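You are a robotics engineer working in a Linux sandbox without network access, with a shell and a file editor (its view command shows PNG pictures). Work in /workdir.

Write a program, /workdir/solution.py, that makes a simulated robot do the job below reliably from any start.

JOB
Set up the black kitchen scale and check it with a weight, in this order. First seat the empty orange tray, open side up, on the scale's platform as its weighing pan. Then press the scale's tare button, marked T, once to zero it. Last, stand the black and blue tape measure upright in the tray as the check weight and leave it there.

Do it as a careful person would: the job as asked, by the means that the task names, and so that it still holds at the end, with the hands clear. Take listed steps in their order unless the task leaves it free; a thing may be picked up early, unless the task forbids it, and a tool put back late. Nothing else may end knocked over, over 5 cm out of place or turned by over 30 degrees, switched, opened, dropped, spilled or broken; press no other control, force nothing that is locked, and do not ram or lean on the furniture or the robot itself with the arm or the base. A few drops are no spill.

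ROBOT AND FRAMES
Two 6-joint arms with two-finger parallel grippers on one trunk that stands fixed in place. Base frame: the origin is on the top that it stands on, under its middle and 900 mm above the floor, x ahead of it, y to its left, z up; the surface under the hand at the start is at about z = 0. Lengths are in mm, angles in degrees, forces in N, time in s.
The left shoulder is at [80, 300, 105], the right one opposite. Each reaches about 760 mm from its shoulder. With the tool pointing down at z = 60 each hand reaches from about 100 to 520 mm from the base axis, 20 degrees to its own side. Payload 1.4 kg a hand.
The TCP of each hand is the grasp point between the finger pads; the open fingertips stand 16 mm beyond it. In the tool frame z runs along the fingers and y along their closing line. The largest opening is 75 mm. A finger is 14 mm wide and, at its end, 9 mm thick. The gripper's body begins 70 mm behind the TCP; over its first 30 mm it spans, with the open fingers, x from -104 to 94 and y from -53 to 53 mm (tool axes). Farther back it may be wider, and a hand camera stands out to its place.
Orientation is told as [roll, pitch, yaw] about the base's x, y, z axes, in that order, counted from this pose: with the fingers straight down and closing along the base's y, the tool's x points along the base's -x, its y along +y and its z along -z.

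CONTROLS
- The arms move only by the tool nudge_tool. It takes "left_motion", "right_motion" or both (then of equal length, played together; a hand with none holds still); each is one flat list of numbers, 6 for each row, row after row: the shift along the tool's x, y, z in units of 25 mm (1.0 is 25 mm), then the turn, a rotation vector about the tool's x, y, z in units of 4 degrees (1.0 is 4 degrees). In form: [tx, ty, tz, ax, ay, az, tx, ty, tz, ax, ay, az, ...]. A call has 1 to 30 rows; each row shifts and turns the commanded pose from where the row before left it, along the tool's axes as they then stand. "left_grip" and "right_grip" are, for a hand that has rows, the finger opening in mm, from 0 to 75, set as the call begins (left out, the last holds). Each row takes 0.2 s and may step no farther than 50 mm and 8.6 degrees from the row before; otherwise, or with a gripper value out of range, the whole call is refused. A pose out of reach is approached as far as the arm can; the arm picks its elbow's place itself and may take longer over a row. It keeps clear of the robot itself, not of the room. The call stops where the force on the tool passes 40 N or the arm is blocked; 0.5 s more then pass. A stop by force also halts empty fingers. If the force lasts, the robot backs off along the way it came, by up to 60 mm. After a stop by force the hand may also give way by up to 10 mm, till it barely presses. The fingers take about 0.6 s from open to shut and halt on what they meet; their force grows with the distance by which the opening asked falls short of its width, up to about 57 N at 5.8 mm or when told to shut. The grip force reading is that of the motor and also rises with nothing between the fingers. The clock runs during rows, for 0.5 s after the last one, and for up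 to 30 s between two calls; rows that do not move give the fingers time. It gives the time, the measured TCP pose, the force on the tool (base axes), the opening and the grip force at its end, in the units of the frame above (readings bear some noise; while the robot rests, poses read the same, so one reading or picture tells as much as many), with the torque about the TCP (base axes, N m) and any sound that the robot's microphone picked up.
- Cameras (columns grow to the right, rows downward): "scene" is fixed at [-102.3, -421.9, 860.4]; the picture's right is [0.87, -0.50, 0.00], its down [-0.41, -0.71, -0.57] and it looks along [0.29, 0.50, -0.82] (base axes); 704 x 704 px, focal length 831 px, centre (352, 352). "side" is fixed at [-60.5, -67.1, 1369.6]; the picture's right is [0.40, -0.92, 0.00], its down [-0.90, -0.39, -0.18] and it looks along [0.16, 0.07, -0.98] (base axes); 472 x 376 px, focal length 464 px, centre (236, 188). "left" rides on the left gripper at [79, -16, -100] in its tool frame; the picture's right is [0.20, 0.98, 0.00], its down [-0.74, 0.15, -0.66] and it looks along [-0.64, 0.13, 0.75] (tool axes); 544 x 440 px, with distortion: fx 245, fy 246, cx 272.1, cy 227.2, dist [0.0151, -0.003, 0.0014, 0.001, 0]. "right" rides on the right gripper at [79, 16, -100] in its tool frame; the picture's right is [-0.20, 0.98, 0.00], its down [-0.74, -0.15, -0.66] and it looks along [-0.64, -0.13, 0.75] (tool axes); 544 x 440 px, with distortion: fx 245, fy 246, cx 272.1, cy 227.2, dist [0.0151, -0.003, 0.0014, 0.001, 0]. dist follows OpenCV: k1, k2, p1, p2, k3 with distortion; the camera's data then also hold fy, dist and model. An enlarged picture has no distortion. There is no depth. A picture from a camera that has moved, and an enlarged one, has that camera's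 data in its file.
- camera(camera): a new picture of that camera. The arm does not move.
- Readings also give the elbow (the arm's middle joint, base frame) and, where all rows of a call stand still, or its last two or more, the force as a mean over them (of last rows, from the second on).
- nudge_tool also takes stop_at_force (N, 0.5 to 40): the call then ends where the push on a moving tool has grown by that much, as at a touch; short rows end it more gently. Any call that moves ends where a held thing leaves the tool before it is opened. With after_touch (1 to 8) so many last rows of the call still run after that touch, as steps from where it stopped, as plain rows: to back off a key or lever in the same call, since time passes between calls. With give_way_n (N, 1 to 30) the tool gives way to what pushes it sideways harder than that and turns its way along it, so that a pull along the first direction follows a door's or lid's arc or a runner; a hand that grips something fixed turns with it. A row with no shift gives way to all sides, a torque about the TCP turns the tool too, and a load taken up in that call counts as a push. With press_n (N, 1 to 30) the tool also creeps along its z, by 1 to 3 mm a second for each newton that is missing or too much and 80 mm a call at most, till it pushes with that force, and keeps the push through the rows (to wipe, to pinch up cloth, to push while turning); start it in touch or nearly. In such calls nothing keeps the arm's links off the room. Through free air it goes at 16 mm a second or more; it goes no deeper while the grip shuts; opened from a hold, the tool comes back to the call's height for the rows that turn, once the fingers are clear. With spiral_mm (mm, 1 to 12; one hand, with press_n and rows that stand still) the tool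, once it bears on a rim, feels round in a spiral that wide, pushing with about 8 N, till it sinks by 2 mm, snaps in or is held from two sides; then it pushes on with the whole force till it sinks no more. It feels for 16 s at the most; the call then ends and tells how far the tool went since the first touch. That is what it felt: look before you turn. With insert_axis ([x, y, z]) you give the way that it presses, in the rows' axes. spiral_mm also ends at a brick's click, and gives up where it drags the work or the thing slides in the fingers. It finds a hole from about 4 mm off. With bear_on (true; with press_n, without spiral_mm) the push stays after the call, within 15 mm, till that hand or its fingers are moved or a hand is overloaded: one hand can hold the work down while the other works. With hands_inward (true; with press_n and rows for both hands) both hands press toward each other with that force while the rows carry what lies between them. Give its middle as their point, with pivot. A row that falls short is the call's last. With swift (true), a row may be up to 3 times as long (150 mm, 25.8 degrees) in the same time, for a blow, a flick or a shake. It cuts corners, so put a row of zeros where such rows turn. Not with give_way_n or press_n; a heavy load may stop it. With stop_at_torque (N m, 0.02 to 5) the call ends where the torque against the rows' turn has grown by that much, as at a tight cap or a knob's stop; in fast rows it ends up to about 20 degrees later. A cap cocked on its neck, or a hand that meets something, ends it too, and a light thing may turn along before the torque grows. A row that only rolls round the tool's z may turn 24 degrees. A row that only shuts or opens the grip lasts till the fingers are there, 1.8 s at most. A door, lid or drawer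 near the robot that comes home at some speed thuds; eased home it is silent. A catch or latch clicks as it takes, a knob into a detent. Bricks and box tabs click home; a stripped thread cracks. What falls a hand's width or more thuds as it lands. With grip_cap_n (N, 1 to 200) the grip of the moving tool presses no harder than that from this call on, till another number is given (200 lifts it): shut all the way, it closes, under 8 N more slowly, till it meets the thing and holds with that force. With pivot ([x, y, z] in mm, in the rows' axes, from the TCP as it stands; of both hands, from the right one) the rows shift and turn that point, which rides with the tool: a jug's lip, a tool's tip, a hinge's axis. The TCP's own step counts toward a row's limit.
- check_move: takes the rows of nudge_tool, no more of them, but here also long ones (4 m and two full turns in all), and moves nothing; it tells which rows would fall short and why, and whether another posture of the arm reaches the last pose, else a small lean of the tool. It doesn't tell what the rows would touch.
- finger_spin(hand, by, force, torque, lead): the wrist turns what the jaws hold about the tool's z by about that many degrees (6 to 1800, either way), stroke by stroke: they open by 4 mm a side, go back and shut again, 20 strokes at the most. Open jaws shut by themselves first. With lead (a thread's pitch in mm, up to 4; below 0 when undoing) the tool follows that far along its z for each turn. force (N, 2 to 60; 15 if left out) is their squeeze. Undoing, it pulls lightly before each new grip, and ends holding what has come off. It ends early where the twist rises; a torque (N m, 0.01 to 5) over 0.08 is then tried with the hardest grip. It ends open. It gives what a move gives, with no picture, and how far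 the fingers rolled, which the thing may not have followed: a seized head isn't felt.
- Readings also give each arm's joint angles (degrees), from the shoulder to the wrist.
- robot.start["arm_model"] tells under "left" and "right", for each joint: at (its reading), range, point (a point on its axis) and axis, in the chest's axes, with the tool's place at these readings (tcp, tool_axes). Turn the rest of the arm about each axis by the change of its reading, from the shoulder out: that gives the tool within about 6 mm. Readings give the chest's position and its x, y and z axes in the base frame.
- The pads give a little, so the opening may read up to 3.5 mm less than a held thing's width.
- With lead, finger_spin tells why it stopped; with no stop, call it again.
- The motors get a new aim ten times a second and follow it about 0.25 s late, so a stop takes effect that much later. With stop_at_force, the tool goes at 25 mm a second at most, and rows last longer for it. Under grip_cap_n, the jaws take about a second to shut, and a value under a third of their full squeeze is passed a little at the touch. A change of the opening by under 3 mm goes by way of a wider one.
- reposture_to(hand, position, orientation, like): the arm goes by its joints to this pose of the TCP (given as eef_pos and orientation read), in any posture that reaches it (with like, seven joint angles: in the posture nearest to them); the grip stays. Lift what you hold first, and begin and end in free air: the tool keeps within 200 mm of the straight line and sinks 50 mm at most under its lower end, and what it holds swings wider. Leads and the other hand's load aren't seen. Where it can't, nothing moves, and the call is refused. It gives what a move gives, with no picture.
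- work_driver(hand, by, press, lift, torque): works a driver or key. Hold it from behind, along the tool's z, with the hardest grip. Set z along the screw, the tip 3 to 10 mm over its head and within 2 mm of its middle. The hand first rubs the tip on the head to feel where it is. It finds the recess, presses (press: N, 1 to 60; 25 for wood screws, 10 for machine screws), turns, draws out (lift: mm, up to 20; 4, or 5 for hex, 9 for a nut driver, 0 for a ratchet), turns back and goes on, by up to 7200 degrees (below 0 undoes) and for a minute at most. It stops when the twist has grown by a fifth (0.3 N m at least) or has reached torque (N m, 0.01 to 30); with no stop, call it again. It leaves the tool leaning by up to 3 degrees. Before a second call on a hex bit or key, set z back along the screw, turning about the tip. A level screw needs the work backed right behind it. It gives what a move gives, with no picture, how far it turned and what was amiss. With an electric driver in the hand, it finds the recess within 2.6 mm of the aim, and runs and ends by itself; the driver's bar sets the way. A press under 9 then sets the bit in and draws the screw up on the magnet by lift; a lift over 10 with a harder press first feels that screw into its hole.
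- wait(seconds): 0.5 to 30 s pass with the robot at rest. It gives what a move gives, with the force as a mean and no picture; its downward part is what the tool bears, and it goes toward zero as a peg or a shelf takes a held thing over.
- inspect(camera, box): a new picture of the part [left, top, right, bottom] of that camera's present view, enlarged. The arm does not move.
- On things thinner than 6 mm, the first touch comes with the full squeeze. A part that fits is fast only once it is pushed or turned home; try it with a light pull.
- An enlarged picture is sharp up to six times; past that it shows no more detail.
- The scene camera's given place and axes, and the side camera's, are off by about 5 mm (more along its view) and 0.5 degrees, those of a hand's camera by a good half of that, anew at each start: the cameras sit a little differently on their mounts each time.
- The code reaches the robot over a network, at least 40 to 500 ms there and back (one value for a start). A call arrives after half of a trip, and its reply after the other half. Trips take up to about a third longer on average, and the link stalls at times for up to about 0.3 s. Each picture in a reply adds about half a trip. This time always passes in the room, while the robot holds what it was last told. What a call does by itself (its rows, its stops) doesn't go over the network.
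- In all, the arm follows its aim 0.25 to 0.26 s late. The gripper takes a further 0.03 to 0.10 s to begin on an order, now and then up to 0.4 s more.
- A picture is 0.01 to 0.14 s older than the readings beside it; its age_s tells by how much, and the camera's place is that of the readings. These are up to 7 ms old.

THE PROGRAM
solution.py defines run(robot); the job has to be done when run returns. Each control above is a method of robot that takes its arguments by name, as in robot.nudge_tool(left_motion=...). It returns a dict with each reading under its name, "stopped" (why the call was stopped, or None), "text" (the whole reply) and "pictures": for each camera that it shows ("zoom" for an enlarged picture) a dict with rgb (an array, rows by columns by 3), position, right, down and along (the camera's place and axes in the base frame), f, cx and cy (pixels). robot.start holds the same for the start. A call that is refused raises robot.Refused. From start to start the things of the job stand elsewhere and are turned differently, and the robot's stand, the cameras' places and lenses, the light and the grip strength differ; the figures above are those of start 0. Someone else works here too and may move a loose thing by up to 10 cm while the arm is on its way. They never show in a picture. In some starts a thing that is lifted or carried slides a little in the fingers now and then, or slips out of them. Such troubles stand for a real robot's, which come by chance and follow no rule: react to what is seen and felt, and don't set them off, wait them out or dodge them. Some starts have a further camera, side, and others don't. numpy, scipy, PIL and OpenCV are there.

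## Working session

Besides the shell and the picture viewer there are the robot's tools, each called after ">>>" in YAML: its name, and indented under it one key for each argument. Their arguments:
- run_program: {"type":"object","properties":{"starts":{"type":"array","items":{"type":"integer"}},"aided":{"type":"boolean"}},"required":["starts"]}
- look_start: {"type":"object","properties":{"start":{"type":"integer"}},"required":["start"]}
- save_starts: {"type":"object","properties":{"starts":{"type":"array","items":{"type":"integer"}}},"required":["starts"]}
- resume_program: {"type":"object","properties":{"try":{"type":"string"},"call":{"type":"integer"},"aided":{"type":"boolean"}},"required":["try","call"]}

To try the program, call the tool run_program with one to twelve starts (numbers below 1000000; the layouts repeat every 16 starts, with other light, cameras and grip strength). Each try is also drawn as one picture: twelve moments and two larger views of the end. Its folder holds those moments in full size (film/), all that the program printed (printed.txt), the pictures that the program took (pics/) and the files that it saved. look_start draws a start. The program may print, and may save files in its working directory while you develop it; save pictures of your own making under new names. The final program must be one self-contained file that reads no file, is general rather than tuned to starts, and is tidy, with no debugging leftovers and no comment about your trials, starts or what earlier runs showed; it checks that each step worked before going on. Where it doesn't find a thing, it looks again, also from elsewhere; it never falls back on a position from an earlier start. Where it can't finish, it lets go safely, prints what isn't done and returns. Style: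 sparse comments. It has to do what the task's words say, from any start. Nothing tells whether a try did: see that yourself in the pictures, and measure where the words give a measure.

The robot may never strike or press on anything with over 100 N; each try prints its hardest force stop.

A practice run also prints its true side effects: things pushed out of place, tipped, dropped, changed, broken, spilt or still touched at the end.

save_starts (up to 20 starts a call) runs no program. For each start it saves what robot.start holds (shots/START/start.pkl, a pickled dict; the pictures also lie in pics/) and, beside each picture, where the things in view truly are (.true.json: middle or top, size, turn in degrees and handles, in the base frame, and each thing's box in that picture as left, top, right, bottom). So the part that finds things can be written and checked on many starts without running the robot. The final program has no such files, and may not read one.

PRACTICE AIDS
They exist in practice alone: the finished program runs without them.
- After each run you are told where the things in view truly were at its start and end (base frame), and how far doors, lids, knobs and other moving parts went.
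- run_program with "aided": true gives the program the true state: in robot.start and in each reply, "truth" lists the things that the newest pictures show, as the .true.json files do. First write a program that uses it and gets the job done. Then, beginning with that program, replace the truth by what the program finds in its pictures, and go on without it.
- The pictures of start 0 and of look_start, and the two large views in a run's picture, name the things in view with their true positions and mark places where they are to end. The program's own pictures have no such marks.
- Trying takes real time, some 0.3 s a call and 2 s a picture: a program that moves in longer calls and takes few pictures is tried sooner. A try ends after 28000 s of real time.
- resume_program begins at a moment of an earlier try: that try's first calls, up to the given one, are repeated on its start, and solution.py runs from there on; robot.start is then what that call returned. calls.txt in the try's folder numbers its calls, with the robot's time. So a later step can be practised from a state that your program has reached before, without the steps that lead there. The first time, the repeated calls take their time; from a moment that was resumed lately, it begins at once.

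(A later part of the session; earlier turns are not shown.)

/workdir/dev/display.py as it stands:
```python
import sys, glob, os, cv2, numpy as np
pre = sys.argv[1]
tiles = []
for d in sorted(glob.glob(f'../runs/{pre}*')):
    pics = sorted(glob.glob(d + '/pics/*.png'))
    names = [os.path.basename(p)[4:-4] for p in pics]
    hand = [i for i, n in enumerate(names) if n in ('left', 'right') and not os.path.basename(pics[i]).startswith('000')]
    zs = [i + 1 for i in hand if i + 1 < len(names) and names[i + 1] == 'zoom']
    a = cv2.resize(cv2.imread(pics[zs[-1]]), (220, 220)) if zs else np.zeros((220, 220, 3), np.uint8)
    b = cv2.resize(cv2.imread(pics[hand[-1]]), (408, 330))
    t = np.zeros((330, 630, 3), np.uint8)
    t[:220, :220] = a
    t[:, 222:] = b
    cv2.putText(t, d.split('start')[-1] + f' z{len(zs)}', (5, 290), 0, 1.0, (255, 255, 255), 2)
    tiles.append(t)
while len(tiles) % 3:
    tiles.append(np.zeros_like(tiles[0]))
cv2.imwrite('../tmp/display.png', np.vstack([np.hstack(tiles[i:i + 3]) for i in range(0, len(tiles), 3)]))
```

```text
truly, at the end (base frame, mm): printed tray middle [503.0, 115.0, 33.0], turned -91.0 degrees; kitchen scale pan top [498.0, 120.0, 18.0], turned -90.0 degrees; kitchen scale tare button middle [394.0, 65.0, 19.0], slid to -0.0 (shut 0.0, open 2.0); tape measure middle [508.0, 113.0, 55.0], turned -1.0 degrees; pair of laser goggles middle [299.0, 464.0, 25.0], turned -86.0 degrees; glue stick cap middle [230.0, 280.0, 79.0], turned -90.0 degrees; clip lever middle [201.0, 337.0, 10.0], turned to -0.0 degrees (shut 0.0, open 35.0); binder clip middle [201.0, 334.0, 5.0], turned 10.0 degrees; plywood coaster middle [225.0, 580.0, 3.0], turned -87.0 degrees; glue stick middle [230.0, 280.0, 39.0], turned -90.0 degrees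; failed print middle [370.0, 353.0, 9.0], turned -90.0 degrees; dryer start button middle [435.0, 480.0, 53.0], slid to -0.0 (shut 0.0, open 2.0); clip lever middle [387.0, 549.0, 10.0], turned to -0.0 degrees (shut 0.0, open 35.0); binder clip middle [384.0, 547.0, 5.0], turned -60.0 degrees; dryer heat dial middle [432.0, 350.0, 57.0], turned to 0.0 degrees (shut 0.0, open 180.0); engraver mains cord middle [322.0, 661.0, 21.0]
truly, parts that move: kitchen scale tare button slides from 0 (shut) to 2 (open) mm: -0 at the start, -0 to -0 on the way, -0 at the end; dryer heat dial turns from 0 (shut) to 180 (open) degrees: 0 at the start, 0 to 0 on the way, 0 at the end; dryer start button slides from 0 (shut) to 2 (open) mm: -0 at the start, -0 to -0 on the way, -0 at the end; clip lever turns from 0 (shut) to 35 (open) degrees: -0 at the start, -0 to -0 on the way, -0 at the end; clip lever turns from 0 (shut) to 35 (open) degrees: -0 at the start, -0 to -0 on the way, -0 at the end; clip lever turns from 0 (shut) to 35 (open) degrees: -0 at the start, -0 to -0 on the way, -0 at the end; dryer lid turns from 0 (shut) to 100 (open) degrees: -0 at the start, -0 to -0 on the way, -0 at the end; middle left small parts cabinet drawer slides from 0 (shut) to 125 (open) mm: 0 at the start, 0 to 0 on the way, 0 at the end
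Done.

start 668: the program ran to its end; ended at 240 s after 81 calls; force stops 0; side effects: none; picture: runs/055_start668/film.png
truly, at the start (base frame, mm): printed tray middle [240.0, 159.0, 15.0], turned 0.0 degrees; kitchen scale pan top [498.0, 120.0, 18.0], turned -90.0 degrees; kitchen scale tare button middle [394.0, 65.0, 19.0], slid to -0.0 (shut 0.0, open 2.0); tape measure middle [25.0, 124.0, 33.0], turned -41.0 degrees; dryer heat dial middle [432.0, 350.0, 57.0], turned to 0.0 degrees (shut 0.0, open 180.0); failed print middle [370.0, 353.0, 9.0], turned -90.0 degrees; scorched coaster middle [350.0, 265.0, 3.0], turned -82.0 degrees; cleaning cloth middle [298.0, -272.0, 1.0]; sponge middle [510.0, 248.0, 16.0]; glue stick cap middle [230.0, 280.0, 79.0], turned -90.0 degrees; glass cleaner bottle middle [480.0, -320.0, 112.0], turned 110.0 degrees; glue stick middle [230.0, 280.0, 39.0], turned -90.0 degrees; glass cleaner bottle trigger middle [490.0, -349.0, 180.0], turned to -0.0 degrees (shut 0.0, open 20.0); dryer start button middle [435.0, 480.0, 53.0], slid to -0.0 (shut 0.0, open 2.0); spool dryer middle [559.0, 410.0, 46.0], turned -90.0 degrees; printed cube middle [270.0, -135.0, 10.0], turned 95.0 degrees
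truly, at the end (base frame, mm): printed tray middle [500.0, 122.0, 33.0], turned -90.0 degrees; kitchen scale pan top [498.0, 120.0, 18.0], turned -90.0 degrees; kitchen scale tare button middle [394.0, 65.0, 19.0], slid to -0.0 (shut 0.0, open 2.0); tape measure middle [504.0, 123.0, 55.0], turned -30.0 degrees; pair of laser goggles middle [299.0, 464.0, 25.0], turned -86.0 degrees; glue stick cap middle [230.0, 280.0, 79.0], turned -90.0 degrees; plywood coaster middle [225.0, 580.0, 3.0], turned -87.0 degrees; clip lever middle [201.0, 337.0, 10.0], turned to -0.0 degrees (shut 0.0, open 35.0); binder clip middle [201.0, 334.0, 5.0], turned 10.0 degrees; glue stick middle [230.0, 280.0, 39.0], turned -90.0 degrees; clip lever middle [387.0, 549.0, 10.0], turned to -0.0 degrees (shut 0.0, open 35.0); dryer start button middle [435.0, 480.0, 53.0], slid to -0.0 (shut 0.0, open 2.0); failed print middle [370.0, 353.0, 9.0], turned -90.0 degrees; binder clip middle [384.0, 547.0, 5.0], turned -60.0 degrees; dryer heat dial middle [432.0, 350.0, 57.0], turned to 0.0 degrees (shut 0.0, open 180.0); cleaning cloth middle [298.0, -272.0, 1.0]
truly, parts that move: kitchen scale tare button slides from 0 (shut) to 2 (open) mm: -0 at the start, -0 to -0 on the way, -0 at the end; dryer heat dial turns from 0 (shut) to 180 (open) degrees: 0 at the start, 0 to 0 on the way, 0 at the end; glass cleaner bottle trigger turns from 0 (shut) to 20 (open) degrees: -0 at the start, -0 to -0 on the way, -0 at the end; dryer start button slides from 0 (shut) to 2 (open) mm: -0 at the start, -0 to -0 on the way, -0 at the end; clip lever turns from 0 (shut) to 35 (open) degrees: -0 at the start, -0 to -0 on the way, -0 at the end; clip lever turns from 0 (shut) to 35 (open) degrees: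 -0 at the start, -0 to -0 on the way, -0 at the end; clip lever turns from 0 (shut) to 35 (open) degrees: -0 at the start, -0 to -0 on the way, -0 at the end; dryer lid turns from 0 (shut) to 100 (open) degrees: -0 at the start, -0 to -0 on the way, -0 at the end
Done.

start 669: the program ran to its end; ended at 183 s after 73 calls; force stops 0; side effects: none; picture: runs/055_start669/film.png
truly, at the start (base frame, mm): printed tray middle [240.0, 109.0, 15.0], turned 0.0 degrees; kitchen scale pan top [498.0, 70.0, 18.0], turned -90.0 degrees; kitchen scale tare button middle [394.0, 15.0, 19.0], slid to -0.0 (shut 0.0, open 2.0); tape measure middle [81.0, -111.0, 33.0], turned 0.0 degrees; dryer heat dial middle [432.0, 300.0, 57.0], turned to 0.0 degrees (shut 0.0, open 180.0); failed print middle [370.0, 303.0, 9.0], turned -90.0 degrees; printed knob middle [350.0, -175.0, 13.0], turned 132.0 degrees; printed block middle [450.0, -250.0, 18.0], turned -90.0 degrees; printed cup middle [450.0, -150.0, 38.0], turned -90.0 degrees; scorched coaster middle [350.0, 215.0, 3.0], turned -82.0 degrees; dryer start button middle [435.0, 430.0, 53.0], slid to -0.0 (shut 0.0, open 2.0); glass cleaner bottle middle [480.0, -370.0, 112.0], turned 110.0 degrees; printed cube middle [270.0, -185.0, 10.0], turned 95.0 degrees; sponge middle [510.0, 198.0, 16.0]; cleaning cloth middle [298.0, -322.0, 1.0]; glue stick cap middle [230.0, 230.0, 79.0], turned -90.0 degrees
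truly, at the end (base frame, mm): printed tray middle [499.0, 72.0, 33.0], turned -90.0 degrees; kitchen scale pan top [498.0, 70.0, 18.0], turned -90.0 degrees; kitchen scale tare button middle [394.0, 15.0, 19.0], slid to -0.0 (shut 0.0, open 2.0); tape measure middle [501.0, 73.0, 55.0], turned -15.0 degrees; pair of laser goggles middle [299.0, 414.0, 25.0], turned -86.0 degrees; plywood coaster middle [225.0, 530.0, 3.0], turned -87.0 degrees; clip lever middle [201.0, 287.0, 10.0], turned to -0.0 degrees (shut 0.0, open 35.0); cleaning cloth middle [298.0, -322.0, 1.0]; binder clip middle [201.0, 284.0, 5.0], turned 10.0 degrees; glue stick cap middle [230.0, 230.0, 79.0], turned -90.0 degrees; engraver mains cord middle [322.0, 611.0, 21.0]; engraver power switch middle [237.0, 705.0, 52.0], turned to -12.0 degrees (shut -12.0, open 12.0); clip lever middle [387.0, 499.0, 10.0], turned to -0.0 degrees (shut 0.0, open 35.0); binder clip middle [384.0, 497.0, 5.0], turned -60.0 degrees; glue stick middle [230.0, 230.0, 39.0], turned -90.0 degrees; dryer start button middle [435.0, 430.0, 53.0], slid to -0.0 (shut 0.0, open 2.0)
truly, parts that move: kitchen scale tare button slides from 0 (shut) to 2 (open) mm: -0 at the start, -0 to -0 on the way, -0 at the end; dryer heat dial turns from 0 (shut) to 180 (open) degrees: 0 at the start, 0 to 0 on the way, 0 at the end; dryer start button slides from 0 (shut) to 2 (open) mm: -0 at the start, -0 to -0 on the way, -0 at the end; glass cleaner bottle trigger turns from 0 (shut) to 20 (open) degrees: -0 at the start, -0 to -0 on the way, -0 at the end; clip lever turns from 0 (shut) to 35 (open) degrees: -0 at the start, -0 to -0 on the way, -0 at the end; engraver power switch turns from -12 (shut) to 12 (open) degrees: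 -12 at the start, -12 to -12 on the way, -12 at the end; clip lever turns from 0 (shut) to 35 (open) degrees: -0 at the start, -0 to -0 on the way, -0 at the end; clip lever turns from 0 (shut) to 35 (open) degrees: -0 at the start, -0 to -0 on the way, -0 at the end
Done.

start 670: the program ran to its end; ended at 255 s after 88 calls; force stops 0; side effects: none; picture: runs/055_start670/film.png
truly, at the start (base frame, mm): printed tray middle [190.0, 59.0, 15.0], turned 0.0 degrees; kitchen scale pan top [448.0, 20.0, 18.0], turned -90.0 degrees; kitchen scale tare button middle [344.0, -35.0, 19.0], slid to -0.0 (shut 0.0, open 2.0); tape measure middle [17.0, -113.0, 33.0], turned 73.0 degrees; dryer heat dial middle [382.0, 250.0, 57.0], turned to 0.0 degrees (shut 0.0, open 180.0); printed cup middle [400.0, -200.0, 38.0], turned -90.0 degrees; dryer start button middle [385.0, 380.0, 53.0], slid to -0.0 (shut 0.0, open 2.0); lid middle [410.0, -100.0, 94.0], turned -90.0 degrees; printed block middle [400.0, -300.0, 18.0], turned -90.0 degrees; dryer lid middle [533.0, 310.0, 98.0], turned to -0.0 degrees (shut 0.0, open 100.0); printed knob middle [300.0, -225.0, 13.0], turned 132.0 degrees; spool dryer middle [509.0, 310.0, 46.0], turned -90.0 degrees; bead jar middle [410.0, -100.0, 49.0], turned -90.0 degrees; failed print middle [320.0, 253.0, 9.0], turned -90.0 degrees; bolt middle [576.0, -262.0, 119.0], turned -83.0 degrees; sponge middle [460.0, 148.0, 16.0]
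truly, at the end (base frame, mm): printed tray middle [446.0, 25.0, 33.0], turned -90.0 degrees; kitchen scale pan top [448.0, 20.0, 18.0], turned -90.0 degrees; kitchen scale tare button middle [344.0, -35.0, 19.0], slid to -0.0 (shut 0.0, open 2.0); tape measure middle [453.0, 31.0, 55.0], turned 45.0 degrees; plywood coaster middle [175.0, 480.0, 3.0], turned -87.0 degrees; pair of laser goggles middle [249.0, 364.0, 25.0], turned -86.0 degrees; engraver mains cord middle [272.0, 561.0, 21.0]; engraver power switch middle [187.0, 655.0, 52.0], turned to -12.0 degrees (shut -12.0, open 12.0); cleaning cloth middle [248.0, -372.0, 1.0]; glass cleaner bottle trigger middle [440.0, -449.0, 180.0], turned to -0.0 degrees (shut 0.0, open 20.0); binder clip middle [334.0, 447.0, 5.0], turned -60.0 degrees; glass cleaner bottle middle [430.0, -420.0, 112.0], turned 110.0 degrees; dryer start button middle [385.0, 380.0, 53.0], slid to -0.0 (shut 0.0, open 2.0); engraver start button middle [188.0, 720.0, 53.0], slid to -0.0 (shut 0.0, open 2.0); engraver plug middle [420.0, 548.0, 48.0], turned -90.0 degrees; printed cube middle [160.0, -235.0, 10.0], turned 58.0 degrees
truly, parts that move: kitchen scale tare button slides from 0 (shut) to 2 (open) mm: -0 at the start, -0 to -0 on the way, -0 at the end; dryer heat dial turns from 0 (shut) to 180 (open) degrees: 0 at the start, 0 to 0 on the way, 0 at the end; dryer start button slides from 0 (shut) to 2 (open) mm: -0 at the start, -0 to -0 on the way, -0 at the end; dryer lid turns from 0 (shut) to 100 (open) degrees: -0 at the start, -0 to -0 on the way, -0 at the end; engraver power switch turns from -12 (shut) to 12 (open) degrees: -12 at the start, -12 to -12 on the way, -12 at the end; clip lever turns from 0 (shut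) to 35 (open) degrees: -0 at the start, -0 to -0 on the way, -0 at the end; engraver start button slides from 0 (shut) to 2 (open) mm: -0 at the start, -0 to -0 on the way, -0 at the end; glass cleaner bottle trigger turns from 0 (shut) to 20 (open) degrees: -0 at the start, -0 to -0 on the way, -0 at the end
Done.

start 671: the program ran to its end; ended at 223 s after 74 calls; force stops 0; side effects: none; picture: runs/055_start671/film.png
truly, at the start (base frame, mm): printed tray middle [240.0, 59.0, 15.0], turned 0.0 degrees; kitchen scale pan top [498.0, 20.0, 18.0], turned -90.0 degrees; kitchen scale tare button middle [394.0, -35.0, 19.0], slid to -0.0 (shut 0.0, open 2.0); tape measure middle [10.0, -120.0, 33.0], turned -180.0 degrees; dryer heat dial middle [432.0, 250.0, 57.0], turned to 0.0 degrees (shut 0.0, open 180.0); dryer start button middle [435.0, 380.0, 53.0], slid to -0.0 (shut 0.0, open 2.0); printed block middle [450.0, -300.0, 18.0], turned -90.0 degrees; failed print middle [370.0, 253.0, 9.0], turned -90.0 degrees; printed knob middle [350.0, -225.0, 13.0], turned 132.0 degrees; glass cleaner bottle middle [480.0, -420.0, 112.0], turned 110.0 degrees; printed cup middle [450.0, -200.0, 38.0], turned -90.0 degrees; spool dryer middle [559.0, 310.0, 46.0], turned -90.0 degrees; cleaning cloth middle [298.0, -372.0, 1.0]; glass cleaner bottle trigger middle [490.0, -449.0, 180.0], turned to -0.0 degrees (shut 0.0, open 20.0); pair of laser goggles middle [299.0, 364.0, 25.0], turned -86.0 degrees; scorched coaster middle [350.0, 165.0, 3.0], turned -82.0 degrees
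truly, at the end (base frame, mm): printed tray middle [502.0, 19.0, 33.0], turned -91.0 degrees; kitchen scale pan top [498.0, 20.0, 18.0], turned -90.0 degrees; kitchen scale tare button middle [394.0, -35.0, 19.0], slid to -0.0 (shut 0.0, open 2.0); tape measure middle [515.0, 20.0, 55.0], turned -16.0 degrees; plywood coaster middle [225.0, 480.0, 3.0], turned -87.0 degrees; pair of laser goggles middle [299.0, 364.0, 25.0], turned -86.0 degrees; engraver mains cord middle [322.0, 561.0, 21.0]; cleaning cloth middle [298.0, -372.0, 1.0]; clip lever middle [387.0, 449.0, 10.0], turned to -0.0 degrees (shut 0.0, open 35.0); binder clip middle [384.0, 447.0, 5.0], turned -60.0 degrees; dryer start button middle [435.0, 380.0, 53.0], slid to -0.0 (shut 0.0, open 2.0); clip lever middle [201.0, 237.0, 10.0], turned to -0.0 degrees (shut 0.0, open 35.0); printed cube middle [210.0, -235.0, 10.0], turned 58.0 degrees; binder clip middle [201.0, 234.0, 5.0], turned 10.0 degrees; glue stick cap middle [230.0, 180.0, 79.0], turned -90.0 degrees; printed cube middle [270.0, -235.0, 10.0], turned 95.0 degrees
truly, parts that move: kitchen scale tare button slides from 0 (shut) to 2 (open) mm: -0 at the start, -0 to -0 on the way, -0 at the end; dryer heat dial turns from 0 (shut) to 180 (open) degrees: 0 at the start, 0 to 0 on the way, 0 at the end; dryer start button slides from 0 (shut) to 2 (open) mm: -0 at the start, -0 to -0 on the way, -0 at the end; glass cleaner bottle trigger turns from 0 (shut) to 20 (open) degrees: -0 at the start, -0 to -0 on the way, -0 at the end; engraver power switch turns from -12 (shut) to 12 (open) degrees: -12 at the start, -12 to -12 on the way, -12 at the end; clip lever turns from 0 (shut) to 35 (open) degrees: -0 at the start, -0 to -0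 on the way, -0 at the end; clip lever turns from 0 (shut) to 35 (open) degrees: -0 at the start, -0 to -0 on the way, -0 at the end; engraver start button slides from 0 (shut) to 2 (open) mm: -0 at the start, -0 to -0 on the way, -0 at the end
Done.

start 672: the program ran to its end; ended at 252 s after 105 calls; force stops 0; side effects: none; picture: runs/055_start672/film.png
truly, at the start (base frame, mm): printed tray middle [219.0, 134.0, 15.0], turned 7.0 degrees; kitchen scale pan top [498.0, 70.0, 18.0], turned -90.0 degrees; kitchen scale tare button middle [394.0, 15.0, 19.0], slid to -0.0 (shut 0.0, open 2.0); tape measure middle [60.0, -126.0, 33.0], turned 47.0 degrees; dryer heat dial middle [432.0, 300.0, 57.0], turned to 0.0 degrees (shut 0.0, open 180.0); failed print middle [370.0, 303.0, 9.0], turned -90.0 degrees; printed knob middle [350.0, -175.0, 13.0], turned 132.0 degrees; printed block middle [450.0, -250.0, 18.0], turned -90.0 degrees; printed cup middle [450.0, -150.0, 38.0], turned -90.0 degrees; scorched coaster middle [350.0, 215.0, 3.0], turned -82.0 degrees; dryer start button middle [435.0, 430.0, 53.0], slid to -0.0 (shut 0.0, open 2.0); printed cube middle [270.0, -185.0, 10.0], turned 95.0 degrees; glass cleaner bottle middle [480.0, -370.0, 112.0], turned 110.0 degrees; sponge middle [510.0, 198.0, 16.0]; glue stick cap middle [230.0, 230.0, 79.0], turned -90.0 degrees; spool dryer middle [559.0, 360.0, 46.0], turned -90.0 degrees
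truly, at the end (base frame, mm): printed tray middle [496.0, 70.0, 33.0], turned -90.0 degrees; kitchen scale pan top [498.0, 70.0, 18.0], turned -90.0 degrees; kitchen scale tare button middle [394.0, 15.0, 19.0], slid to -0.0 (shut 0.0, open 2.0); tape measure middle [498.0, 71.0, 55.0], turned 165.0 degrees; pair of laser goggles middle [299.0, 414.0, 25.0], turned -86.0 degrees; plywood coaster middle [225.0, 530.0, 3.0], turned -87.0 degrees; clip lever middle [201.0, 287.0, 10.0], turned to -0.0 degrees (shut 0.0, open 35.0); binder clip middle [201.0, 284.0, 5.0], turned 10.0 degrees; glue stick cap middle [230.0, 230.0, 79.0], turned -90.0 degrees; engraver mains cord middle [322.0, 611.0, 21.0]; cleaning cloth middle [298.0, -322.0, 1.0]; clip lever middle [387.0, 499.0, 10.0], turned to -0.0 degrees (shut 0.0, open 35.0); engraver power switch middle [237.0, 705.0, 52.0], turned to -12.0 degrees (shut -12.0, open 12.0); binder clip middle [384.0, 497.0, 5.0], turned -60.0 degrees; glue stick middle [230.0, 230.0, 39.0], turned -90.0 degrees; dryer start button middle [435.0, 430.0, 53.0], slid to -0.0 (shut 0.0, open 2.0)
truly, parts that move: kitchen scale tare button slides from 0 (shut) to 2 (open) mm: -0 at the start, -0 to -0 on the way, -0 at the end; dryer heat dial turns from 0 (shut) to 180 (open) degrees: 0 at the start, 0 to 0 on the way, 0 at the end; dryer start button slides from 0 (shut) to 2 (open) mm: -0 at the start, -0 to -0 on the way, -0 at the end; glass cleaner bottle trigger turns from 0 (shut) to 20 (open) degrees: -0 at the start, -0 to -0 on the way, -0 at the end; clip lever turns from 0 (shut) to 35 (open) degrees: -0 at the start, -0 to -0 on the way, -0 at the end; clip lever turns from 0 (shut) to 35 (open) degrees: -0 at the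 start, -0 to -0 on the way, -0 at the end; engraver power switch turns from -12 (shut) to 12 (open) degrees: -12 at the start, -12 to -12 on the way, -12 at the end; clip lever turns from 0 (shut) to 35 (open) degrees: -0 at the start, -0 to -0 on the way, -0 at the end
Setback: the tray is not where it was.
Done.

start 673: the program ran to its end; ended at 193 s after 77 calls; force stops 0; side effects: none; picture: runs/055_start673/film.png
truly, at the start (base frame, mm): printed tray middle [240.0, 59.0, 15.0], turned 0.0 degrees; kitchen scale pan top [498.0, 20.0, 18.0], turned -90.0 degrees; kitchen scale tare button middle [394.0, -35.0, 19.0], slid to -0.0 (shut 0.0, open 2.0); tape measure middle [82.0, -82.0, 33.0], turned -35.0 degrees; dryer heat dial middle [432.0, 250.0, 57.0], turned to 0.0 degrees (shut 0.0, open 180.0); dryer start button middle [435.0, 380.0, 53.0], slid to -0.0 (shut 0.0, open 2.0); printed block middle [450.0, -300.0, 18.0], turned -90.0 degrees; failed print middle [370.0, 253.0, 9.0], turned -90.0 degrees; printed knob middle [350.0, -225.0, 13.0], turned 132.0 degrees; printed cup middle [450.0, -200.0, 38.0], turned -90.0 degrees; glass cleaner bottle middle [480.0, -420.0, 112.0], turned 110.0 degrees; spool dryer middle [559.0, 310.0, 46.0], turned -90.0 degrees; cleaning cloth middle [298.0, -372.0, 1.0]; glass cleaner bottle trigger middle [490.0, -449.0, 180.0], turned to -0.0 degrees (shut 0.0, open 20.0); printed cube middle [270.0, -235.0, 10.0], turned 95.0 degrees; pair of laser goggles middle [299.0, 364.0, 25.0], turned -86.0 degrees
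truly, at the end (base frame, mm): printed tray middle [499.0, 17.0, 33.0], turned -91.0 degrees; kitchen scale pan top [498.0, 20.0, 18.0], turned -90.0 degrees; kitchen scale tare button middle [394.0, -35.0, 19.0], slid to -0.0 (shut 0.0, open 2.0); tape measure middle [499.0, 17.0, 55.0], turned -151.0 degrees; plywood coaster middle [225.0, 480.0, 3.0], turned -87.0 degrees; pair of laser goggles middle [299.0, 364.0, 25.0], turned -86.0 degrees; engraver power switch middle [237.0, 655.0, 52.0], turned to -12.0 degrees (shut -12.0, open 12.0); engraver mains cord middle [322.0, 561.0, 21.0]; cleaning cloth middle [298.0, -372.0, 1.0]; clip lever middle [387.0, 449.0, 10.0], turned to -0.0 degrees (shut 0.0, open 35.0); binder clip middle [384.0, 447.0, 5.0], turned -60.0 degrees; clip lever middle [201.0, 237.0, 10.0], turned to -0.0 degrees (shut 0.0, open 35.0); binder clip middle [201.0, 234.0, 5.0], turned 10.0 degrees; dryer start button middle [435.0, 380.0, 53.0], slid to -0.0 (shut 0.0, open 2.0); glass cleaner bottle trigger middle [490.0, -449.0, 180.0], turned to -0.0 degrees (shut 0.0, open 20.0); glue stick cap middle [230.0, 180.0, 79.0], turned -90.0 degrees
truly, parts that move: kitchen scale tare button slides from 0 (shut) to 2 (open) mm: -0 at the start, -0 to -0 on the way, -0 at the end; dryer heat dial turns from 0 (shut) to 180 (open) degrees: 0 at the start, 0 to 0 on the way, 0 at the end; dryer start button slides from 0 (shut) to 2 (open) mm: -0 at the start, -0 to -0 on the way, -0 at the end; glass cleaner bottle trigger turns from 0 (shut) to 20 (open) degrees: -0 at the start, -0 to -0 on the way, -0 at the end; engraver power switch turns from -12 (shut) to 12 (open) degrees: -12 at the start, -12 to -12 on the way, -12 at the end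; clip lever turns from 0 (shut) to 35 (open) degrees: -0 at the start, -0 to -0 on the way, -0 at the end; clip lever turns from 0 (shut) to 35 (open) degrees: -0 at the start, -0 to -0 on the way, -0 at the end; dryer lid turns from 0 (shut) to 100 (open) degrees: -0 at the start, -0 to -0 on the way, -0 at the end
Done.

start 674: the program ran to its end; ended at 194 s after 73 calls; force stops 0; side effects: none; picture: runs/055_start674/film.png
truly, at the start (base frame, mm): printed tray middle [240.0, 59.0, 15.0], turned 0.0 degrees; kitchen scale pan top [498.0, 20.0, 18.0], turned -90.0 degrees; kitchen scale tare button middle [394.0, -35.0, 19.0], slid to -0.0 (shut 0.0, open 2.0); tape measure middle [102.0, 60.0, 33.0], turned 151.0 degrees; dryer heat dial middle [432.0, 250.0, 57.0], turned to 0.0 degrees (shut 0.0, open 180.0); dryer start button middle [435.0, 380.0, 53.0], slid to -0.0 (shut 0.0, open 2.0); printed block middle [450.0, -300.0, 18.0], turned -90.0 degrees; failed print middle [370.0, 253.0, 9.0], turned -90.0 degrees; printed knob middle [350.0, -225.0, 13.0], turned 132.0 degrees; glass cleaner bottle middle [480.0, -420.0, 112.0], turned 110.0 degrees; printed cup middle [450.0, -200.0, 38.0], turned -90.0 degrees; spool dryer middle [559.0, 310.0, 46.0], turned -90.0 degrees; cleaning cloth middle [298.0, -372.0, 1.0]; pair of laser goggles middle [299.0, 364.0, 25.0], turned -86.0 degrees; glass cleaner bottle trigger middle [490.0, -449.0, 180.0], turned to -0.0 degrees (shut 0.0, open 20.0); scorched coaster middle [350.0, 165.0, 3.0], turned -82.0 degrees
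truly, at the end (base frame, mm): printed tray middle [498.0, 22.0, 33.0], turned -90.0 degrees; kitchen scale pan top [498.0, 20.0, 18.0], turned -90.0 degrees; kitchen scale tare button middle [394.0, -35.0, 19.0], slid to -0.0 (shut 0.0, open 2.0); tape measure middle [501.0, 24.0, 55.0], turned 31.0 degrees; plywood coaster middle [225.0, 480.0, 3.0], turned -87.0 degrees; pair of laser goggles middle [299.0, 364.0, 25.0], turned -86.0 degrees; engraver mains cord middle [322.0, 561.0, 21.0]; engraver power switch middle [237.0, 655.0, 52.0], turned to -12.0 degrees (shut -12.0, open 12.0); cleaning cloth middle [298.0, -372.0, 1.0]; clip lever middle [387.0, 449.0, 10.0], turned to -0.0 degrees (shut 0.0, open 35.0); binder clip middle [384.0, 447.0, 5.0], turned -60.0 degrees; clip lever middle [201.0, 237.0, 10.0], turned to -0.0 degrees (shut 0.0, open 35.0); binder clip middle [201.0, 234.0, 5.0], turned 10.0 degrees; dryer start button middle [435.0, 380.0, 53.0], slid to -0.0 (shut 0.0, open 2.0); printed cube middle [210.0, -235.0, 10.0], turned 58.0 degrees; glue stick cap middle [230.0, 180.0, 79.0], turned -90.0 degrees
truly, parts that move: kitchen scale tare button slides from 0 (shut) to 2 (open) mm: -0 at the start, -0 to -0 on the way, -0 at the end; dryer heat dial turns from 0 (shut) to 180 (open) degrees: 0 at the start, 0 to 0 on the way, 0 at the end; dryer start button slides from 0 (shut) to 2 (open) mm: -0 at the start, -0 to -0 on the way, -0 at the end; glass cleaner bottle trigger turns from 0 (shut) to 20 (open) degrees: -0 at the start, -0 to -0 on the way, -0 at the end; engraver power switch turns from -12 (shut) to 12 (open) degrees: -12 at the start, -12 to -12 on the way, -12 at the end; clip lever turns from 0 (shut) to 35 (open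) degrees: -0 at the start, -0 to -0 on the way, -0 at the end; clip lever turns from 0 (shut) to 35 (open) degrees: -0 at the start, -0 to -0 on the way, -0 at the end; dryer lid turns from 0 (shut) to 100 (open) degrees: -0 at the start, -0 to -0 on the way, -0 at the end
Done.

start 675: the program ran to its end; ended at 226 s after 85 calls; force stops 0; side effects: none; picture: runs/055_start675/film.png
truly, at the start (base frame, mm): printed tray middle [240.0, 109.0, 15.0], turned 0.0 degrees; kitchen scale pan top [498.0, 70.0, 18.0], turned -90.0 degrees; kitchen scale tare button middle [394.0, 15.0, 19.0], slid to -0.0 (shut 0.0, open 2.0); tape measure middle [121.0, -117.0, 33.0], turned -158.0 degrees; dryer heat dial middle [432.0, 300.0, 57.0], turned to 0.0 degrees (shut 0.0, open 180.0); failed print middle [370.0, 303.0, 9.0], turned -90.0 degrees; printed knob middle [350.0, -175.0, 13.0], turned 132.0 degrees; printed block middle [450.0, -250.0, 18.0], turned -90.0 degrees; printed cup middle [450.0, -150.0, 38.0], turned -90.0 degrees; dryer start button middle [435.0, 430.0, 53.0], slid to -0.0 (shut 0.0, open 2.0); scorched coaster middle [350.0, 215.0, 3.0], turned -82.0 degrees; printed cube middle [270.0, -185.0, 10.0], turned 95.0 degrees; glass cleaner bottle middle [480.0, -370.0, 112.0], turned 110.0 degrees; lid middle [460.0, -50.0, 94.0], turned -90.0 degrees; glue stick cap middle [230.0, 230.0, 79.0], turned -90.0 degrees; sponge middle [510.0, 198.0, 16.0]
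truly, at the end (base frame, mm): printed tray middle [503.0, 68.0, 33.0], turned -90.0 degrees; kitchen scale pan top [498.0, 70.0, 18.0], turned -90.0 degrees; kitchen scale tare button middle [394.0, 15.0, 19.0], slid to -0.0 (shut 0.0, open 2.0); tape measure middle [508.0, 70.0, 55.0], turned -14.0 degrees; pair of laser goggles middle [299.0, 414.0, 25.0], turned -86.0 degrees; plywood coaster middle [225.0, 530.0, 3.0], turned -87.0 degrees; engraver mains cord middle [322.0, 611.0, 21.0]; clip lever middle [201.0, 287.0, 10.0], turned to -0.0 degrees (shut 0.0, open 35.0); binder clip middle [201.0, 284.0, 5.0], turned 10.0 degrees; glue stick cap middle [230.0, 230.0, 79.0], turned -90.0 degrees; cleaning cloth middle [298.0, -322.0, 1.0]; clip lever middle [387.0, 499.0, 10.0], turned to -0.0 degrees (shut 0.0, open 35.0); glue stick middle [230.0, 230.0, 39.0], turned -90.0 degrees; failed print middle [370.0, 303.0, 9.0], turned -90.0 degrees; glass cleaner bottle trigger middle [490.0, -399.0, 180.0], turned to -0.0 degrees (shut 0.0, open 20.0); dryer heat dial middle [432.0, 300.0, 57.0], turned to 0.0 degrees (shut 0.0, open 180.0)
truly, parts that move: kitchen scale tare button slides from 0 (shut) to 2 (open) mm: -0 at the start, -0 to -0 on the way, -0 at the end; dryer heat dial turns from 0 (shut) to 180 (open) degrees: 0 at the start, 0 to 0 on the way, 0 at the end; dryer start button slides from 0 (shut) to 2 (open) mm: -0 at the start, -0 to -0 on the way, -0 at the end; glass cleaner bottle trigger turns from 0 (shut) to 20 (open) degrees: -0 at the start, -0 to -0 on the way, -0 at the end; clip lever turns from 0 (shut) to 35 (open) degrees: -0 at the start, -0 to -0 on the way, -0 at the end; clip lever turns from 0 (shut) to 35 (open) degrees: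 -0 at the start, -0 to -0 on the way, -0 at the end; clip lever turns from 0 (shut) to 35 (open) degrees: -0 at the start, -0 to -0 on the way, -0 at the end; dryer lid turns from 0 (shut) to 100 (open) degrees: -0 at the start, -0 to -0 on the way, -0 at the end
Done.
```

```bash
cd /workdir/dev; python3 display.py 055_; cut -c1-150 ../runs/055_start672/calls.txt | sed -n 45,105p | cut -c1-110; ls ../runs/055_start672/pics | grep png | tr '\n' ' '; cat pics.py
```

```text
45 113.5 s inspect
46 116.7 s nudge_tool
47 116.8 s camera
48 122.3 s nudge_tool
49 124.2 s nudge_tool
50 124.3 s camera
51 127.0 s nudge_tool
52 127.1 s camera
53 130.4 s nudge_tool
54 132.0 s nudge_tool
55 133.4 s nudge_tool
56 133.5 s camera
57 137.5 s nudge_tool
58 137.6 s camera
59 140.9 s nudge_tool
60 142.3 s nudge_tool
61 143.8 s nudge_tool
62 145.2 s nudge_tool
63 146.6 s nudge_tool
64 148.2 s nudge_tool
65 149.8 s nudge_tool
66 153.9 s nudge_tool
67 155.7 s nudge_tool
68 155.8 s camera
69 161.1 s nudge_tool
70 161.2 s camera
71 163.8 s nudge_tool
72 163.9 s camera
73 166.2 s nudge_tool
74 169.6 s nudge_tool
75 171.2 s nudge_tool
76 173.7 s nudge_tool
77 173.8 s camera
78 175.2 s inspect
79 188.2 s nudge_tool
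80 190.8 s nudge_tool
81 190.9 s camera
82 193.5 s nudge_tool
83 193.6 s camera
84 197.7 s nudge_tool
85 199.4 s nudge_tool
86 201.3 s nudge_tool
87 206.7 s nudge_tool
88 208.8 s nudge_tool
89 210.8 s nudge_tool
90 212.6 s nudge_tool
91 212.7 s camera
92 215.0 s nudge_tool
93 216.4 s nudge_tool
94 217.8 s nudge_tool
95 219.2 s nudge_tool
96 220.7 s nudge_tool
97 222.7 s nudge_tool
98 224.3 s nudge_tool
99 229.3 s nudge_tool
100 229.4 s camera
101 234.7 s nudge_tool
102 236.7 s nudge_tool
103 236.8 s camera
104 237.8 s inspect
105 252.2 s inspect
000_left.png 000_right.png 000_scene.png 000_side.png 004_scene.png 005_zoom.png 006_zoom.png 007_zoom.png 008_zoom.png 010_zoom.png 012_zoom.png 013_zoom.png 014_side.png 015_zoom.png 020_left.png 023_left.png 025_left.png 031_left.png 036_left.png 048_left.png 051_left.png 053_left.png 057_scene.png 058_zoom.png 060_left.png 064_left.png 066_left.png 071_left.png 074_left.png 086_left.png 088_left.png 091_left.png 097_left.png 098_zoom.png 102_left.png 104_left.png 114_left.png 124_left.png 128_scene.png 129_zoom.png 130_zoom.png import sys, glob, os, cv2, numpy as np
d = glob.glob(f'/workdir/runs/{sys.argv[1]}*')[0]
names = sys.argv[2].split(',')
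w = int(sys.argv[3]) if len(sys.argv) > 3 else 4
tiles = []
for n in names:
    p = glob.glob(f'{d}/pics/{int(n):03d}_*.png')[0]
    t = cv2.resize(cv2.imread(p), (440, 356))
    cv2.putText(t, os.path.basename(p)[:-4], (5, 22), 0, 0.7, (0, 255, 255), 2)
    tiles.append(t)
while len(tiles) % w:
    tiles.append(np.zeros_like(tiles[0]))
cv2.imwrite('/workdir/tmp/a.png', np.vstack([np.hstack(tiles[i:i + w]) for i in range(0, len(tiles), w)]))
```

View /workdir/tmp/display.png

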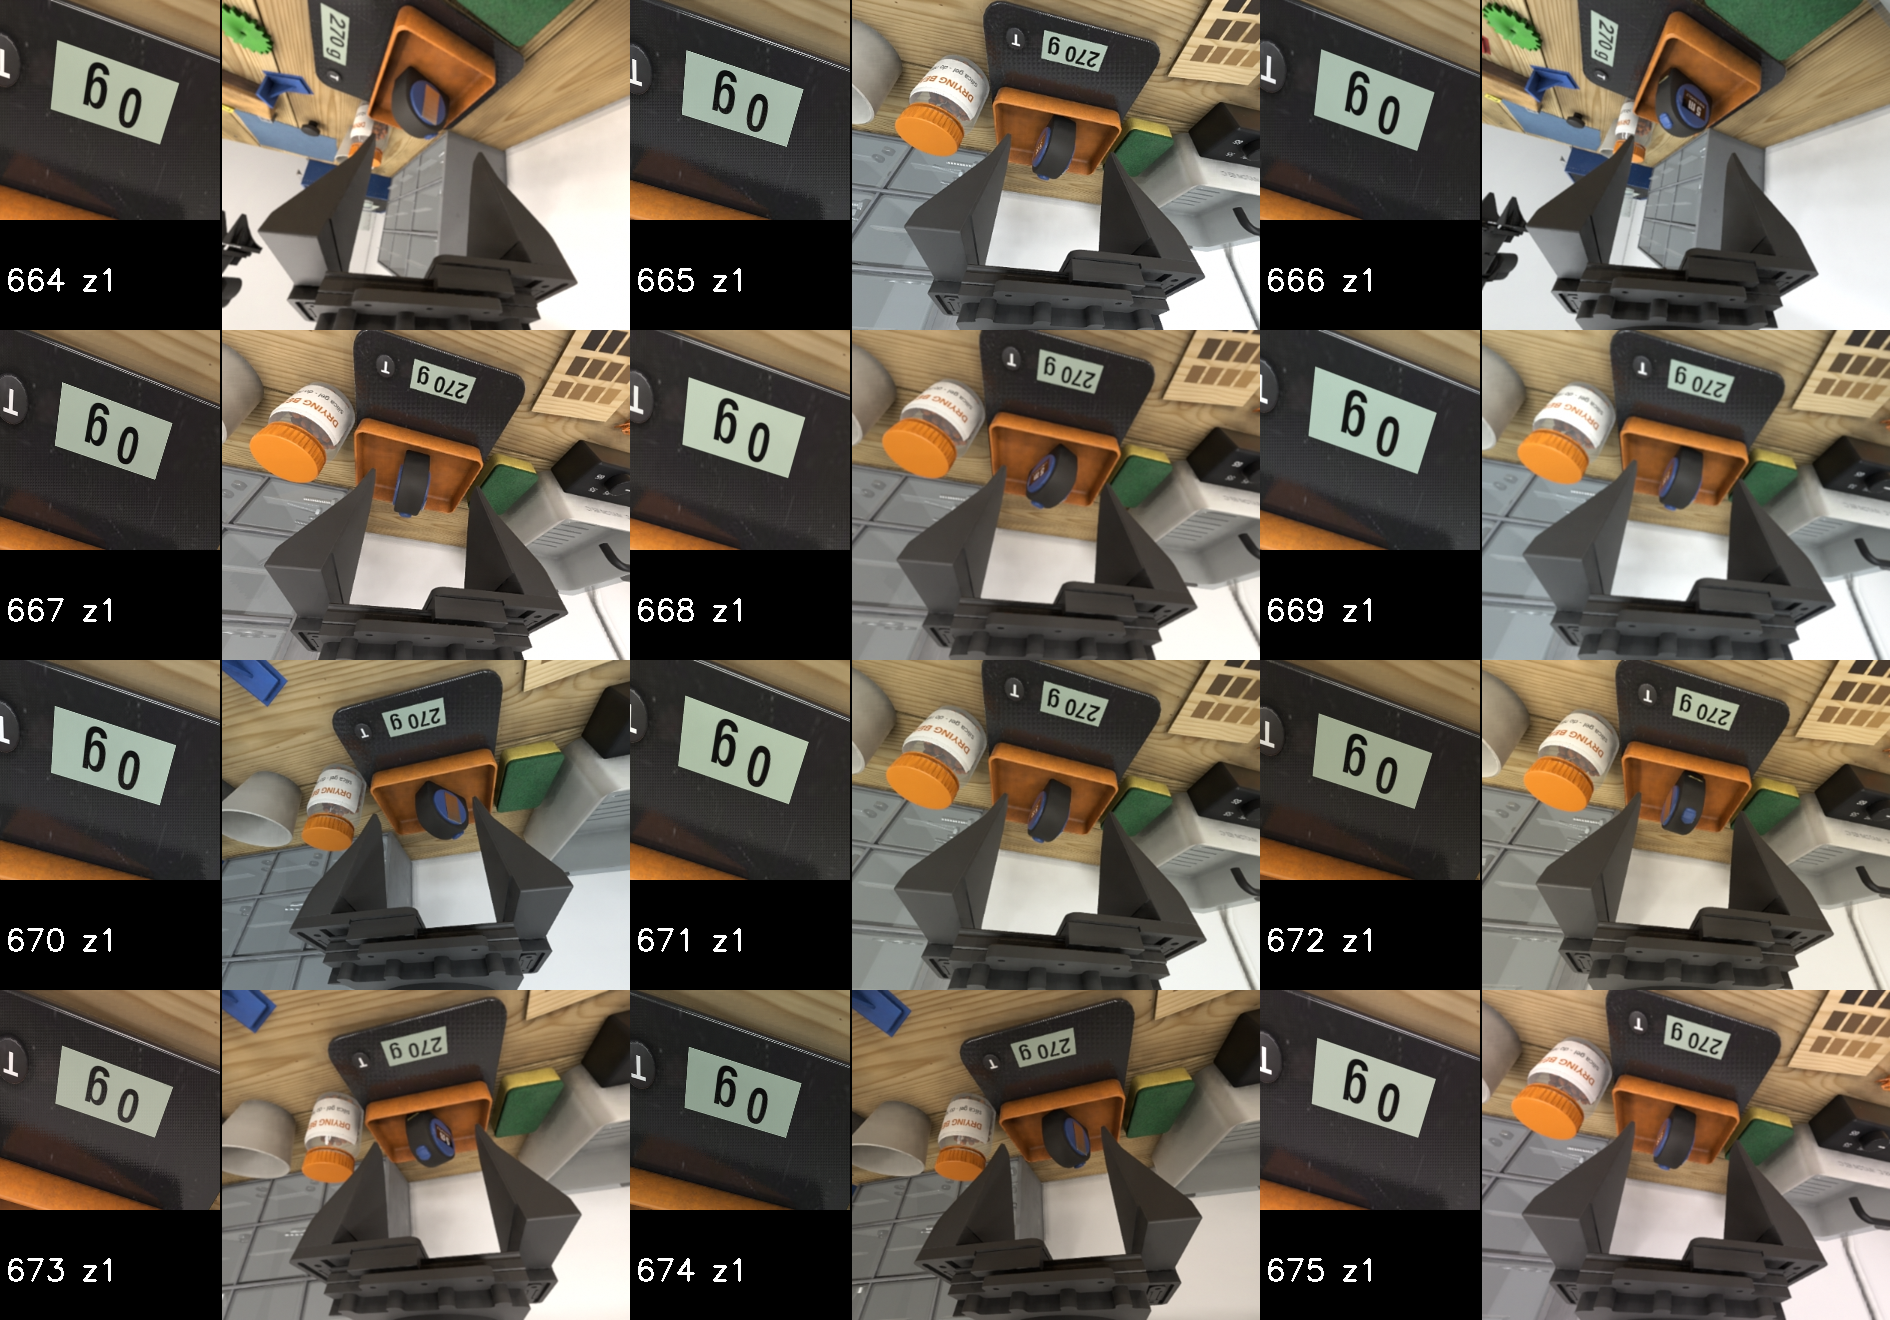

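```bash
cd /workdir/dev; python3 pics.py 055_start672 36,48,51,53,58,60,64,66,71,74,86,88,91,97,98,102; ls ../runs/055_start672
```

```text
calls.txt
film
film.png
pics
printed.txt
solution.py
```

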